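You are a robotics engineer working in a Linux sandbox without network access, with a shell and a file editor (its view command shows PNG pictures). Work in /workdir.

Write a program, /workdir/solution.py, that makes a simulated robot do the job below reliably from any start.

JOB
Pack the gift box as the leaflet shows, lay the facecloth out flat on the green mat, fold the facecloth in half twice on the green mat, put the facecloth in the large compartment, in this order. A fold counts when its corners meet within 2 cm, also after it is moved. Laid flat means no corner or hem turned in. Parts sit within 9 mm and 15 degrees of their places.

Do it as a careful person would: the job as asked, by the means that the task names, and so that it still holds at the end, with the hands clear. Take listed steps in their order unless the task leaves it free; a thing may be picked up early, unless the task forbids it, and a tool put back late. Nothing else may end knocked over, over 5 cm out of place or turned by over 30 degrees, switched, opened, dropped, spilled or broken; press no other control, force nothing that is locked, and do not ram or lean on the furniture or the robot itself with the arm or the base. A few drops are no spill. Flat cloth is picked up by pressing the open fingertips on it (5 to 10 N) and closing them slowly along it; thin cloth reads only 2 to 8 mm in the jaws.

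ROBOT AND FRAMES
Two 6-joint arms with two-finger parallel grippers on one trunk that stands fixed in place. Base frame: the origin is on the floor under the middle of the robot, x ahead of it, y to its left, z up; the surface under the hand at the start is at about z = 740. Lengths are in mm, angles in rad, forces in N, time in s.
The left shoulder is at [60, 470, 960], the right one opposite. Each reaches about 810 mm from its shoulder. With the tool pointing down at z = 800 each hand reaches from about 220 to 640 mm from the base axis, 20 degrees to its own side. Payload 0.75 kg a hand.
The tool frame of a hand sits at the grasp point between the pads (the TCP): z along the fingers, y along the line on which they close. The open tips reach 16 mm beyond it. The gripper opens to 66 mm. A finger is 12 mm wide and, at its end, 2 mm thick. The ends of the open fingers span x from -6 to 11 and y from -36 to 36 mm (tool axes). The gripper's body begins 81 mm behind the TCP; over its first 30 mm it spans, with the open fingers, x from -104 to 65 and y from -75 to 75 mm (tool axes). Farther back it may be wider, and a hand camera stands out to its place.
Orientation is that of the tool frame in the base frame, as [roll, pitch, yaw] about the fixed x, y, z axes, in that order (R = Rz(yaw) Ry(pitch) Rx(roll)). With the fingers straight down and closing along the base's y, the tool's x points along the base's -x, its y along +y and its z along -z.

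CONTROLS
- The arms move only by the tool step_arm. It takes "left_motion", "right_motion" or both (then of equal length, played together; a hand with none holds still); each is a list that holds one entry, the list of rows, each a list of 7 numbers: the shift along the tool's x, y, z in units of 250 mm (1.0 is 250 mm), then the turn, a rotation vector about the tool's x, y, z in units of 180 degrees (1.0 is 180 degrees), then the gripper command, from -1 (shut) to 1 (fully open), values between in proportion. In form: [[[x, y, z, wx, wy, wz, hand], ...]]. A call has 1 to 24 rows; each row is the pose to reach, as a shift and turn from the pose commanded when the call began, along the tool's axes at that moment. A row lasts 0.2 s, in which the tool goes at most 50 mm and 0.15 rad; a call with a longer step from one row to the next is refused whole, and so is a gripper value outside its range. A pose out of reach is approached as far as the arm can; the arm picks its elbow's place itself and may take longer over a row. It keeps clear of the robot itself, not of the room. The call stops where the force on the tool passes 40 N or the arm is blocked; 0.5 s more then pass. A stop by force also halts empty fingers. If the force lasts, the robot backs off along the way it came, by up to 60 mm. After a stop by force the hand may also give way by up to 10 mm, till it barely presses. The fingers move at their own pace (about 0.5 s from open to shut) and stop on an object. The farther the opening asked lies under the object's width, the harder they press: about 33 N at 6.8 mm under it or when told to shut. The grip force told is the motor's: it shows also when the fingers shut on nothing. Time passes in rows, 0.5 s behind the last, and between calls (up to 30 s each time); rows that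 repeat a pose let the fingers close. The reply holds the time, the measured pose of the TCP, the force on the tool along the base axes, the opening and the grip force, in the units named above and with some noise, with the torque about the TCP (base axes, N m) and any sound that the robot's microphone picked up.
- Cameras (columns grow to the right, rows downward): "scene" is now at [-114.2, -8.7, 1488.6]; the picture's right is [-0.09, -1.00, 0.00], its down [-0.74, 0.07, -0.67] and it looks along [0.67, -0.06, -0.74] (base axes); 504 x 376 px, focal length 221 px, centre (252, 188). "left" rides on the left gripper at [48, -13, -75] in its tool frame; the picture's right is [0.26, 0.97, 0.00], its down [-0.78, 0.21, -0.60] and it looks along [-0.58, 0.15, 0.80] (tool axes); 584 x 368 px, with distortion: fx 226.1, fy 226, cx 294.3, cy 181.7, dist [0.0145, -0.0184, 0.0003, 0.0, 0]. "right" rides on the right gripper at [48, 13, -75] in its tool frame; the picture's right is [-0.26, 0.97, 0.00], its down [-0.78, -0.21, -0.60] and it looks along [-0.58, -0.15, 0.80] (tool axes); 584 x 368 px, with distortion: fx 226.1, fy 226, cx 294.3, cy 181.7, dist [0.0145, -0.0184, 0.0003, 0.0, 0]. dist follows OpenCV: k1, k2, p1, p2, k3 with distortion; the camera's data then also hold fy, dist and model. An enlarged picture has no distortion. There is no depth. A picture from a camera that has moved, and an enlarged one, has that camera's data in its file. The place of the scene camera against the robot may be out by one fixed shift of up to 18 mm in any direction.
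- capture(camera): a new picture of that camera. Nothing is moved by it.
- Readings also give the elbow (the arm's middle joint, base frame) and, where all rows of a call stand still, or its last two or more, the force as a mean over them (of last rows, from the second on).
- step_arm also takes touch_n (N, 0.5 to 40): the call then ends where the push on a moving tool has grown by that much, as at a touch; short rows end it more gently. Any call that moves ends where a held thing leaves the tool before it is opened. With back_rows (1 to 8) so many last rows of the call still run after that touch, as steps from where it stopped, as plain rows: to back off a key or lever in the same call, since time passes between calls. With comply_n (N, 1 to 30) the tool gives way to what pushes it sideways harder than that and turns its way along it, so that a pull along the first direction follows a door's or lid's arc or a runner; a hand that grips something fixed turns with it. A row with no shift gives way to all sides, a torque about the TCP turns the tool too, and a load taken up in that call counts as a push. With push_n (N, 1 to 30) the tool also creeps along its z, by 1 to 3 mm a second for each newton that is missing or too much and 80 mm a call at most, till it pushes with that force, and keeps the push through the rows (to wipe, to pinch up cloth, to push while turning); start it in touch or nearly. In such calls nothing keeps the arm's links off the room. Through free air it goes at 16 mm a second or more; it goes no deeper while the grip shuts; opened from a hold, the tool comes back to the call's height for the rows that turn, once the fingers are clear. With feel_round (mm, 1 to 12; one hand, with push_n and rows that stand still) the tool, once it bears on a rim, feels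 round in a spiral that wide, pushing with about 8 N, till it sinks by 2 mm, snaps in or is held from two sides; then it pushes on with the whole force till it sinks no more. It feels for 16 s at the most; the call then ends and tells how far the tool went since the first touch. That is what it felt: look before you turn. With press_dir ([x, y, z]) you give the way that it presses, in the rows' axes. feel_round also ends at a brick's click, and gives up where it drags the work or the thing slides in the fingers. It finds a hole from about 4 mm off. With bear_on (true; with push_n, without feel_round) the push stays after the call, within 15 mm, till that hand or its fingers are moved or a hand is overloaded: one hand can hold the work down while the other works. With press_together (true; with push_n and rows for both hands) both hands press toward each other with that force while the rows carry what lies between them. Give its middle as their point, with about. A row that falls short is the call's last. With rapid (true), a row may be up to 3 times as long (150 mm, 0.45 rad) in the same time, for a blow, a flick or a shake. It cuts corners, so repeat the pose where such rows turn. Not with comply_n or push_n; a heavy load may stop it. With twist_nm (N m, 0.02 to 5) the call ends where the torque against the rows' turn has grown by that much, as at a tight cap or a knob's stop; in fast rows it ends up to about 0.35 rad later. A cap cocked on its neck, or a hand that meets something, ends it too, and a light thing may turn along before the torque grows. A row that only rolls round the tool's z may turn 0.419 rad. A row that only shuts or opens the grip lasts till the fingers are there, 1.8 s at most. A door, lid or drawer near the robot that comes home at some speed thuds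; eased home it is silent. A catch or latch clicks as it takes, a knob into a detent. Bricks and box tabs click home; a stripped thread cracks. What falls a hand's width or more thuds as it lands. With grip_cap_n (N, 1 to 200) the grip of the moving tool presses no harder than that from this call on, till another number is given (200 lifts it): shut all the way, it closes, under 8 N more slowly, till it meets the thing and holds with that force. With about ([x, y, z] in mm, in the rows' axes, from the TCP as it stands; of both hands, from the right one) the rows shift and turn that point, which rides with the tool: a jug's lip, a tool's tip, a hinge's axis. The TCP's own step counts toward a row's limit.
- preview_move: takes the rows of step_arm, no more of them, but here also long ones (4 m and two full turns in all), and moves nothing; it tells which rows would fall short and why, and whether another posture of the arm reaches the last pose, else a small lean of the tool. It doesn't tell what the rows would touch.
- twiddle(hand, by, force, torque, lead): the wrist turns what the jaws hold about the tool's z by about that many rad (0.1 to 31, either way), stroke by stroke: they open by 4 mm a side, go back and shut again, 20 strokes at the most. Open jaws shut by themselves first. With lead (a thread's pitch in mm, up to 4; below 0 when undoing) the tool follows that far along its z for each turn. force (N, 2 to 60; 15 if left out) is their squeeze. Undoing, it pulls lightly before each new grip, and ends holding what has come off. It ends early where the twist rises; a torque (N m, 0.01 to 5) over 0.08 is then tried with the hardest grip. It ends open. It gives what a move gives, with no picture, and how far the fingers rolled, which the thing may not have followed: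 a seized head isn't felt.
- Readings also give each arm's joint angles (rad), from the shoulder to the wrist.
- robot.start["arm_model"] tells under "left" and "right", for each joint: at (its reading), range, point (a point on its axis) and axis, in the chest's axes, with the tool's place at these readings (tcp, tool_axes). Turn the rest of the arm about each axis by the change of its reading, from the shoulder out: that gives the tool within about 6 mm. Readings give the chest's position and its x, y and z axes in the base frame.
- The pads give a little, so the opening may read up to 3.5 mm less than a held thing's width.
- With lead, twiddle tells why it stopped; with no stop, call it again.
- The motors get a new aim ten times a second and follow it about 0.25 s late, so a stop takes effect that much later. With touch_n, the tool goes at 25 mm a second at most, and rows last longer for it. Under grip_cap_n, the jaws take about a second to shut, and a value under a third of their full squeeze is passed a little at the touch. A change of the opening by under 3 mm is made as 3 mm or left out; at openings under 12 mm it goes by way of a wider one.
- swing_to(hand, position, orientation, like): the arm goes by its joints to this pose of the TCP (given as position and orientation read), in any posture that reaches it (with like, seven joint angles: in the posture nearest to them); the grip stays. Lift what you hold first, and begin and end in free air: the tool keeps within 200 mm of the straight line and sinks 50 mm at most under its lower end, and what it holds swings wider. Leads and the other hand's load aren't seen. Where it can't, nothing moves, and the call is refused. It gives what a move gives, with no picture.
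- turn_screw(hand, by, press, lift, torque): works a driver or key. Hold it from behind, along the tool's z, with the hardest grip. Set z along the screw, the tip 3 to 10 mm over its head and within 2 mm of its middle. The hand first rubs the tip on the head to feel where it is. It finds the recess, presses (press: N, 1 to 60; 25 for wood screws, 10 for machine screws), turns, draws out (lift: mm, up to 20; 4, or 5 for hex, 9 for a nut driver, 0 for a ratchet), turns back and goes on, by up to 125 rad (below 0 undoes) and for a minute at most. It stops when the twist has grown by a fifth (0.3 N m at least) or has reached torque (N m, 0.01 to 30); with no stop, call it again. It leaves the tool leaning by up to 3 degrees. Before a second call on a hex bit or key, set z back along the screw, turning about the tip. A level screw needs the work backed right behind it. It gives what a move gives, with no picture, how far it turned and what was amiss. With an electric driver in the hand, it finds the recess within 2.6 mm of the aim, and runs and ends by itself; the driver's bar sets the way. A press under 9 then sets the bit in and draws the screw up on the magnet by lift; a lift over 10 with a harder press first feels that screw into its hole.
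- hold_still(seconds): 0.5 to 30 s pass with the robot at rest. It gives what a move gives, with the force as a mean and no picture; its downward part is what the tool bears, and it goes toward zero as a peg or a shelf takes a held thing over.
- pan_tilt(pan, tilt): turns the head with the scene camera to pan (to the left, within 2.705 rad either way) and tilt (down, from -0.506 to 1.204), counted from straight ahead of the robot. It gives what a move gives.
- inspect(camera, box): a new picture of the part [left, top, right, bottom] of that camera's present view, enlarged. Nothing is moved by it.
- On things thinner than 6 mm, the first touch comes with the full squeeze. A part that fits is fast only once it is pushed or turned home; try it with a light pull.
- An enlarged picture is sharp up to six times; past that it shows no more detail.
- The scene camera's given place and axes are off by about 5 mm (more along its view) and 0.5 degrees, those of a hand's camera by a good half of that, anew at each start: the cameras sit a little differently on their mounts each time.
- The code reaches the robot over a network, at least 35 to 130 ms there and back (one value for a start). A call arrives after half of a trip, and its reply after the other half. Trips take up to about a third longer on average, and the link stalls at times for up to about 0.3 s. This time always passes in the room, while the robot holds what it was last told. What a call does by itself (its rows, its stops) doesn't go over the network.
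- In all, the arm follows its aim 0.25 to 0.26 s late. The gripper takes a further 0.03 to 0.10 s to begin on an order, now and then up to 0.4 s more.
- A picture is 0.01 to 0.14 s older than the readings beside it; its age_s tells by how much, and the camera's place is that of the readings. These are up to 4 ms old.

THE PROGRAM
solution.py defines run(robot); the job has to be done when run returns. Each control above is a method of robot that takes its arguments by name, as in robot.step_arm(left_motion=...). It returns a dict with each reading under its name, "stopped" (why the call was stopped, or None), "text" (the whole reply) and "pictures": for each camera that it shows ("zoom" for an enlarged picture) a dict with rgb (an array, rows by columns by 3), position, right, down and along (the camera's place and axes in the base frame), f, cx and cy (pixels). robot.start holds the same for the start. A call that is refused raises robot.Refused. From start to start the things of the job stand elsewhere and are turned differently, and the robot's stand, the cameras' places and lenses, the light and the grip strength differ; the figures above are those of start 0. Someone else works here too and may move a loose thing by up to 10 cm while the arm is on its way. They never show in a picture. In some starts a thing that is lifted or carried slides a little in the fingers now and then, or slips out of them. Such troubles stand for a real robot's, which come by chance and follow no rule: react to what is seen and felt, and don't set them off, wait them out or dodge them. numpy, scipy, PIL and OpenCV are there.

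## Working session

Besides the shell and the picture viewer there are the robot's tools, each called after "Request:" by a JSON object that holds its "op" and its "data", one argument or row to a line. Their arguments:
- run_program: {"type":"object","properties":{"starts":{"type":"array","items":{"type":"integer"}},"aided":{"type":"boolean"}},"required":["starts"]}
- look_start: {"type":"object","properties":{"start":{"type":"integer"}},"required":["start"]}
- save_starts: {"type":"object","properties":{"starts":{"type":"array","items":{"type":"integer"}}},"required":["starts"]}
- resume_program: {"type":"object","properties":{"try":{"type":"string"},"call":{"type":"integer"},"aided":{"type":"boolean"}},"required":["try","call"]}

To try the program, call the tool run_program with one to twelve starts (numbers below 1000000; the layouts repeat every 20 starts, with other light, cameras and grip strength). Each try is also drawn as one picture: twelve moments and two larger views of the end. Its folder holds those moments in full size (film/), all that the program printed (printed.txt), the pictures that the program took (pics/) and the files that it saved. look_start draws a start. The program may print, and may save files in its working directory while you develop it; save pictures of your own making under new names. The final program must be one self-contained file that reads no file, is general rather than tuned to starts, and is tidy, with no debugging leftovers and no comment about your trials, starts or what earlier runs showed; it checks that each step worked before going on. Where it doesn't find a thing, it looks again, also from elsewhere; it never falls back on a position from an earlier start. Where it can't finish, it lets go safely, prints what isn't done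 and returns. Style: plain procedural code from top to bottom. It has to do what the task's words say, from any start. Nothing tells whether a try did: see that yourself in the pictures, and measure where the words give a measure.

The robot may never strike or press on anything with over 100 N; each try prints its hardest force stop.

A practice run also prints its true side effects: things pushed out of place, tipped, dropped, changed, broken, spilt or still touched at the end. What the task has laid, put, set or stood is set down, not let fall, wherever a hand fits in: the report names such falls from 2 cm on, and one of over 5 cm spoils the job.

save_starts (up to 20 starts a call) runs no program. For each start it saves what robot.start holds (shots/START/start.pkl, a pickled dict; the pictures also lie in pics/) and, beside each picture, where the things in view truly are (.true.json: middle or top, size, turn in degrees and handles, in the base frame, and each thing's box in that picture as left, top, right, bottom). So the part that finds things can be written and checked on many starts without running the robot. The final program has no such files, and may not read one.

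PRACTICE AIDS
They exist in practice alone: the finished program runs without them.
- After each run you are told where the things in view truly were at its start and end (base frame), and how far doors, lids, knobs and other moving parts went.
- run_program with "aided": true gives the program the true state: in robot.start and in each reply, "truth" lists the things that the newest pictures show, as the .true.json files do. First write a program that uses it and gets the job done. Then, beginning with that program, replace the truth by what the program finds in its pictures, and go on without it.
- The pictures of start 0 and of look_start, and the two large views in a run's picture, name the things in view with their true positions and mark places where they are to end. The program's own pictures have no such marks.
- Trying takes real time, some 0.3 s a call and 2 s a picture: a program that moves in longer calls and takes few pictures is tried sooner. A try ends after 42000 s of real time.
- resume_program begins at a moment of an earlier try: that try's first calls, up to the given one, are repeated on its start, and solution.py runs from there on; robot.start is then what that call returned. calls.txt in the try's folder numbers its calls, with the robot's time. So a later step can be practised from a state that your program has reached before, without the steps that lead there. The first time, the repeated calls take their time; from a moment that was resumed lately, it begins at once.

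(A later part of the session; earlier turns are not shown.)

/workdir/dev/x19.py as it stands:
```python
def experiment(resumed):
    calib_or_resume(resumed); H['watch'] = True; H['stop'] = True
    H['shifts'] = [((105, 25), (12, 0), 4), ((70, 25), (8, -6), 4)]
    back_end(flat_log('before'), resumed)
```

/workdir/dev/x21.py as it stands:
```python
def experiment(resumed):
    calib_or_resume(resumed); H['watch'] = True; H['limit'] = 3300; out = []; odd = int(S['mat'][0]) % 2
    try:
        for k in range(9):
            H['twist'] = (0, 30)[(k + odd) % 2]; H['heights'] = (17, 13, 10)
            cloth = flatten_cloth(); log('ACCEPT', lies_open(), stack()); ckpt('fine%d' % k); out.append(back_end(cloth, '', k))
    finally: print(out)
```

```bash
cd /workdir; wc -l dev/m*.py dev/x18.py dev/x19.py dev/x21.py dev/x_common.py
```

```text
   320 dev/m0_core.py
   214 dev/m1_vision.py
   249 dev/m2_calib.py
   305 dev/m3_goodsee.py
   227 dev/m4_goods.py
   239 dev/m5_clothsee.py
   518 dev/m6_cloth.py
    12 dev/mont.py
    40 dev/x18.py
     4 dev/x19.py
     7 dev/x21.py
    57 dev/x_common.py
  2192 total
```

```bash
cd /workdir/dev; cat m0_core.py
```

```text
"""Pack the gift box, then flatten the facecloth, fold it twice and put it in the box.

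Lengths are in mm, in a frame in which the table top lies at z = TABLE.  A hand pose is
[x, y, z, yaw, lean_x, lean_y] (degrees): the tool points down, is turned by yaw about the
vertical, and its fingers then lean toward (lean_x, lean_y).
"""
import itertools

import cv2
import numpy as np
from scipy import ndimage
from scipy.spatial import distance
from scipy.spatial.transform import Rotation

TABLE = 740.0
TIP = 16.0                                  # the fingertips reach this far beyond the TCP
FINGER = [(16, (-6, 6), 2), (-20, (-9, 13), 17), (-50, (-13, 20), 34), (-68, (-14, 20), 40)]   # z, x span, thickness
ROW_SHIFT, ROW_TURN = 49.0, 0.145             # the most that one row may do
HANDS = ('left', 'right')
MIRROR = {'left': -1.0, 'right': 1.0}       # sense of the waist and roll joints
JOINTS = [0, 1, 3, 4, 5, 6]                 # the readings that belong to real joints
PARK = {'left': [250, 480, 1080, 0, 0, 0], 'right': [230, -600, 1080, 0, 0, 0]}
DOWN = np.diag([-1.0, 1.0, -1.0])
UP = np.array([0.0, 0.0, 1.0])

S = {}                                      # the robot, and all that has been measured


# ---------------------------------------------------------------- geometry

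def vec(*values):
    return np.array(values, float)


def norm(v):
    return float(np.linalg.norm(v))


def unit(v):
    v = np.asarray(v, float)
    return v / (np.linalg.norm(v, axis=-1, keepdims=True) + 1e-12)


def rot(rotation_vector):
    return cv2.Rodrigues(np.asarray(rotation_vector, float))[0]


def rotvec(matrix):
    return cv2.Rodrigues(np.ascontiguousarray(matrix[:3, :3]))[0].ravel()


def rot_y(angle):
    c, s = np.cos(angle), np.sin(angle)
    return np.array([[c, 0, s], [0, 1, 0], [-s, 0, c]])


def rot_z(angle):
    c, s = np.cos(angle), np.sin(angle)
    return np.array([[c, -s, 0], [s, c, 0], [0, 0, 1]])


def frame(rotation, position):
    matrix = np.eye(4)
    matrix[:3, :3], matrix[:3, 3] = rotation, position
    return matrix


def flat_frame(x, y, z, yaw):
    return frame(rot_z(np.radians(yaw)), (x, y, z))


def carry(matrix, points):
    return np.asarray(points, float) @ matrix[:3, :3].T + matrix[:3, 3]


def wrap(degrees, period=360.0):
    return (degrees + period / 2) % period - period / 2


def bearing(v):
    return float(np.degrees(np.arctan2(v[1], v[0])))


def heading(degrees):
    return vec(np.cos(np.radians(degrees)), np.sin(np.radians(degrees)), 0)


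def pose_at(point, yaw=0.0, lean=0.0, toward=None):
    """A hand pose whose fingers lean toward the bearing `toward` (the yaw, if not given)."""
    return np.r_[point, yaw, lean * heading(yaw if toward is None else toward)[:2]]


def shifted(pose, shift):
    return np.r_[pose[:3] + np.asarray(shift, float), pose[3:]]


def pose_frame(pose):
    lean = rot(np.radians([pose[5], -pose[4], 0]))
    return frame(lean @ rot_z(np.radians(pose[3])) @ DOWN, pose[:3])


def frame_pose(hand, matrix):
    """The hand pose of a tool frame, with the yaw on the branch that the wrist can turn to."""
    fingers = matrix[:3, 2]
    lean = np.degrees(np.arccos(np.clip(-fingers[2], -1, 1))) * unit(fingers[:2])
    yaw = bearing(-(rot(np.radians([lean[1], -lean[0], 0])).T @ matrix[:3, 0]))
    outward = bearing(matrix[:3, 3] - S['shoulder'][hand])
    return np.r_[matrix[:3, 3], outward + wrap(yaw - outward), lean]


# ---------------------------------------------------------------- the arms

def model_tool(hand, q):
    """The tool frame that the robot itself reckons from the joint angles q."""
    upper, bend, fore, palm = S['links']
    waist = rot_z(MIRROR[hand] * q[0])
    forearm = waist @ rot_y(q[1] + q[2])
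    tool = forearm @ rot_z(MIRROR[hand] * q[3]) @ rot_y(q[4]) @ rot_z(MIRROR[hand] * q[5])
    wrist = S['shoulder'][hand] + upper * (waist @ rot_y(q[1] + bend))[:, 2] + fore * forearm[:, 2]
    return frame(tool, wrist + palm * tool[:, 2])


def model_joints(hand, tool):
    """The inverse of model_tool, or None where the arm is too short."""
    upper, bend, fore, palm = S['links']
    wrist = tool[:3, 3] - palm * tool[:3, 2] - S['shoulder'][hand]
    span = norm(wrist)
    if span > upper + fore - 0.5:
        return None
    waist = np.arctan2(wrist[1], wrist[0])
    lift = np.arccos(wrist[2] / span) - np.arccos((upper ** 2 + span ** 2 - fore ** 2) / (2 * upper * span))
    elbow = np.arccos((span ** 2 - upper ** 2 - fore ** 2) / (2 * upper * fore))
    rest = (rot_z(waist) @ rot_y(lift + elbow)).T @ tool[:3, :3]
    roll, spin = np.arctan2(rest[1, 2], rest[0, 2]), np.arctan2(rest[2, 1], -rest[2, 0])
    side = MIRROR[hand]
    return vec(side * waist, lift - bend, elbow + bend, side * roll, np.arccos(np.clip(rest[2, 2], -1, 1)), side * spin)


def true_tool(hand, q, errors=None):
    """Where the tool truly is, given the arm's calibrated joint offsets and mounting."""
    errors = S['errors'][hand] if errors is None else errors
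    return arm_mount(hand, errors) @ model_tool(hand, q + errors[:6])


def arm_mount(hand, errors):
    lean = rot([errors[9], errors[10], 0])
    return frame(lean, S['shoulder'][hand] - lean @ S['shoulder'][hand] + errors[6:9])


def joints_for(hand, pose):
    """The joint readings at which the tool truly stands at this pose, or None."""
    errors = S['errors'][hand]
    q = model_joints(hand, np.linalg.inv(arm_mount(hand, errors)) @ pose_frame(pose))
    return None if q is None else q - errors[:6]


def reachable(hand, pose):
    """Whether the pose keeps the arm short of full stretch, of its joint limits and of a straight wrist."""
    q = joints_for(hand, pose)
    if q is None or abs(pose[3] - bearing(pose[:3] - S['shoulder'][hand])) > 175:
        return False
    low, high = S['limits'][hand]
    return bool(np.all(q > low + 0.1) and np.all(q < high - 0.035) and q[2] > 0.5 and q[4] > 0.2)


def read_tool(hand):
    roll, pitch, yaw = S['reply'][hand + '_orientation']
    return frame(rot_z(yaw) @ rot_y(pitch) @ rot([roll, 0, 0]), S['reply'][hand + '_position'])


def read_joints(hand):
    q = model_joints(hand, read_tool(hand))
    return np.array(S['reply'][hand + '_joint angles'])[JOINTS] if q is None else q


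def tool_now(hand):
    return true_tool(hand, read_joints(hand))


def opening(hand):
    return S['reply'][hand + '_grip_width']


def joint_lead(hand, q):
    """How far the command must run ahead of each soft joint to make up for sag and friction."""
    upper, bend, fore, palm = S['links']
    elbow_arm = (fore * np.sin(q[1] + q[2]) + palm / 2 * np.sin(q[1] + q[2] + q[4])) / 1000
    shoulder_arm = elbow_arm + upper * np.sin(q[1] + bend) / 1000
    sag = vec(0, 2 - 44 * shoulder_arm, -36 * elbow_arm, 0, 0, 0)
    friction = vec(4.5, 1 + 25 * shoulder_arm, 10, 3.5, 3.5, 5.5)
    return (sag + friction * S['sliding'][hand]) / 1000 + S['trim'][hand]


def start_robot(robot):
    model = robot.start['arm_model']
    points, at = np.array(model['left']['point']), model['left']['at']
    upper = points[3] - points[1]
    S.update(robot=robot, reply=robot.start, scene_error=np.zeros(6))
    S['links'] = (norm(upper), np.arccos(upper[2] / norm(upper)) - at[1],
                  norm(points[5] - points[3]), norm(model['left']['tcp'] - points[5]))
    for key in ('shoulder', 'limits', 'errors', 'trim', 'sliding', 'command', 'unsure', 'aim', 'width', 'camera', 'whole',
                'mat_tint', 'skin', 'body', 'goods'):
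        S[key] = {}
    for hand in HANDS:
        S['shoulder'][hand] = np.add(model[hand]['point'][1], robot.start['chest position'])
        S['limits'][hand] = np.array(model[hand]['range'])[JOINTS].T
        S['errors'][hand], S['trim'][hand], S['sliding'][hand] = np.zeros(17), np.zeros(6), np.zeros(6)
        S['command'][hand], S['unsure'][hand], S['width'][hand] = read_tool(hand), True, 66.0
        S['aim'][hand] = frame_pose(hand, tool_now(hand))
        S['camera'][hand] = np.linalg.inv(read_tool(hand)) @ told_camera(robot.start['pictures'][hand])
        S['skin'][hand] = np.concatenate(body_parts(hand))


def pin_command(hand):
    """Rows are relative to the commanded pose, which a stop leaves in doubt: command it outright."""
    q = read_joints(hand)
    S['trim'][hand] = np.zeros(6)
    tool = model_tool(hand, q + joint_lead(hand, q))
    angles = [np.arctan2(tool[2, 1], tool[2, 2]), -np.arcsin(tool[2, 0]), np.arctan2(tool[1, 0], tool[0, 0])]
    try:
        S['reply'] = S['robot'].swing_to(hand=hand, position=tool[:3, 3].tolist(), orientation=np.array(angles).tolist(),
                                         like=S['reply'][hand + '_joint angles'])
    except S['robot'].Refused:
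        return
    S['command'][hand], S['unsure'][hand] = tool, bool(S['reply']['stopped'])


def command_frames(hand, poses):
    """The tool frames to command so that the arm truly passes through these poses."""
    frames, last = [S['command'][hand]], read_joints(hand)
    for pose in poses:
        while (q := joints_for(hand, pose)) is None:
            pose = shifted(pose, 3 * unit(S['shoulder'][hand] - pose[:3]))
        S['sliding'][hand] = np.clip(S['sliding'][hand] + (q - last) / 0.001, -1, 1)
        step = np.linalg.inv(frames[-1]) @ model_tool(hand, q + joint_lead(hand, q))
        share = 1 / max(1, norm(step[:3, 3]) / ROW_SHIFT, norm(rotvec(step)) / ROW_TURN)
        frames.append(frames[-1] @ frame(rot(share * rotvec(step)), share * step[:3, 3]))
        last = q
    return frames[1:]


def send(frames, widths, **options):
    """One step_arm call through a tool frame and an opening per row.  True if nothing stopped it."""
    for hand in frames:
        steps = [np.linalg.inv(S['command'][hand]) @ tool for tool in frames[hand]]
        rows = np.round([[*step[:3, 3] / 250, *rotvec(step) / np.pi, width / 33 - 1] for step, width in zip(steps, widths[hand])], 6)
        options[hand + '_motion'] = [rows.tolist()]
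    S['reply'] = S['robot'].step_arm(**options)
    for hand in frames:
        S['command'][hand], S['width'][hand] = frames[hand][-1], widths[hand][-1]
        if S['reply']['stopped'] or 'push_n' in options or norm(read_tool(hand)[:3, 3] - frames[hand][-1][:3, 3]) > 60:
            S['command'][hand], S['aim'][hand] = read_tool(hand), frame_pose(hand, tool_now(hand))
            S['unsure'][hand] = True
    return not S['reply']['stopped']


def play(paths, widths, **options):
    """One call through a hand pose and an opening per row."""
    frames = {hand: command_frames(hand, poses) for hand, poses in paths.items()}
    S['aim'].update({hand: poses[-1] for hand, poses in paths.items()})
    return send(frames, widths, **options)


def move(routes, widths=None, step=30.0, turn=6.0, rest=0, **options):
    """Take the hands together along straight legs through their waypoints (one or a list each).

    `step` and `turn` are the most that a row may do; `widths` are the openings to reach meanwhile.
    """
    routes = {hand: np.atleast_2d(np.array(route, float)) for hand, route in routes.items()}
    for hand in routes:
        if S['unsure'][hand] and S['aim'][hand][2] > TABLE + 190:
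            pin_command(hand)
    paths = {hand: [S['aim'][hand]] for hand in routes}
    for leg in range(max(map(len, routes.values()))):
        spans = {hand: route[min(leg, len(route) - 1)] - paths[hand][-1] for hand, route in routes.items()}
        rows = int(np.ceil(max(max(norm(d[:3]) / step, norm(d[3:]) / turn, 0.5) for d in spans.values())))
        for hand, span in spans.items():
            paths[hand] += [paths[hand][-1] + span * (row + 1) / rows for row in range(rows)]
    jaws = {hand: np.linspace(S['width'][hand], (widths or {}).get(hand, S['width'][hand]), len(path)) for hand, path in paths.items()}
    paths = {hand: path[1:] + path[-1:] * rest for hand, path in paths.items()}
    jaws = {hand: [*jaw[1:], *[jaw[-1]] * rest] for hand, jaw in jaws.items()}
    total = len(next(iter(paths.values())))
    for rows in np.array_split(np.arange(total), int(np.ceil(total / 24))):
        part = slice(rows[0], rows[-1] + 1)
        if not play({h: paths[h][part] for h in paths}, {h: jaws[h][part] for h in paths}, **options):
            return False
    return True


def go(hand, route, width=None, **options):
    return move({hand: route}, None if width is None else {hand: width}, **options)


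def settle(*hands, within=1.0, tries=3):
    """Correct hands in free air until they stand within so many mm of their aims."""
    for attempt in range(tries + 1):
        late = []
        for hand in hands:
            gap = np.linalg.inv(tool_now(hand)) @ pose_frame(S['aim'][hand])
            S['trim'][hand] += np.clip(joints_for(hand, S['aim'][hand]) - read_joints(hand), -0.03, 0.03) * abs(S['sliding'][hand])
            if max(norm(gap[:3, 3]), 80 * norm(rotvec(gap))) > within:
                late.append(hand)
        if not late or attempt == tries:
            return
        move({hand: S['aim'][hand] for hand in hands})


def set_jaws(widths, rows=1, **options):
    """Open or shut hands where they stand, over so many rows."""
    jaws = {hand: [*np.linspace(S['width'][hand], width, rows + 1)[1:], width] for hand, width in widths.items()}
    return send({hand: [S['command'][hand]] * (rows + 1) for hand in widths}, jaws, **options)


def park(*hands):
    """Raise the hands, then take them out of the head camera's view of the table."""
    routes = {}
    for hand in hands:
        lift = max(0, TABLE + 230 - S['aim'][hand][2])
        routes[hand] = [within_reach(hand, shifted(S['aim'][hand], share * lift * UP)) for share in (0.4, 1)] + [PARK[hand]]
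    move(routes)
```

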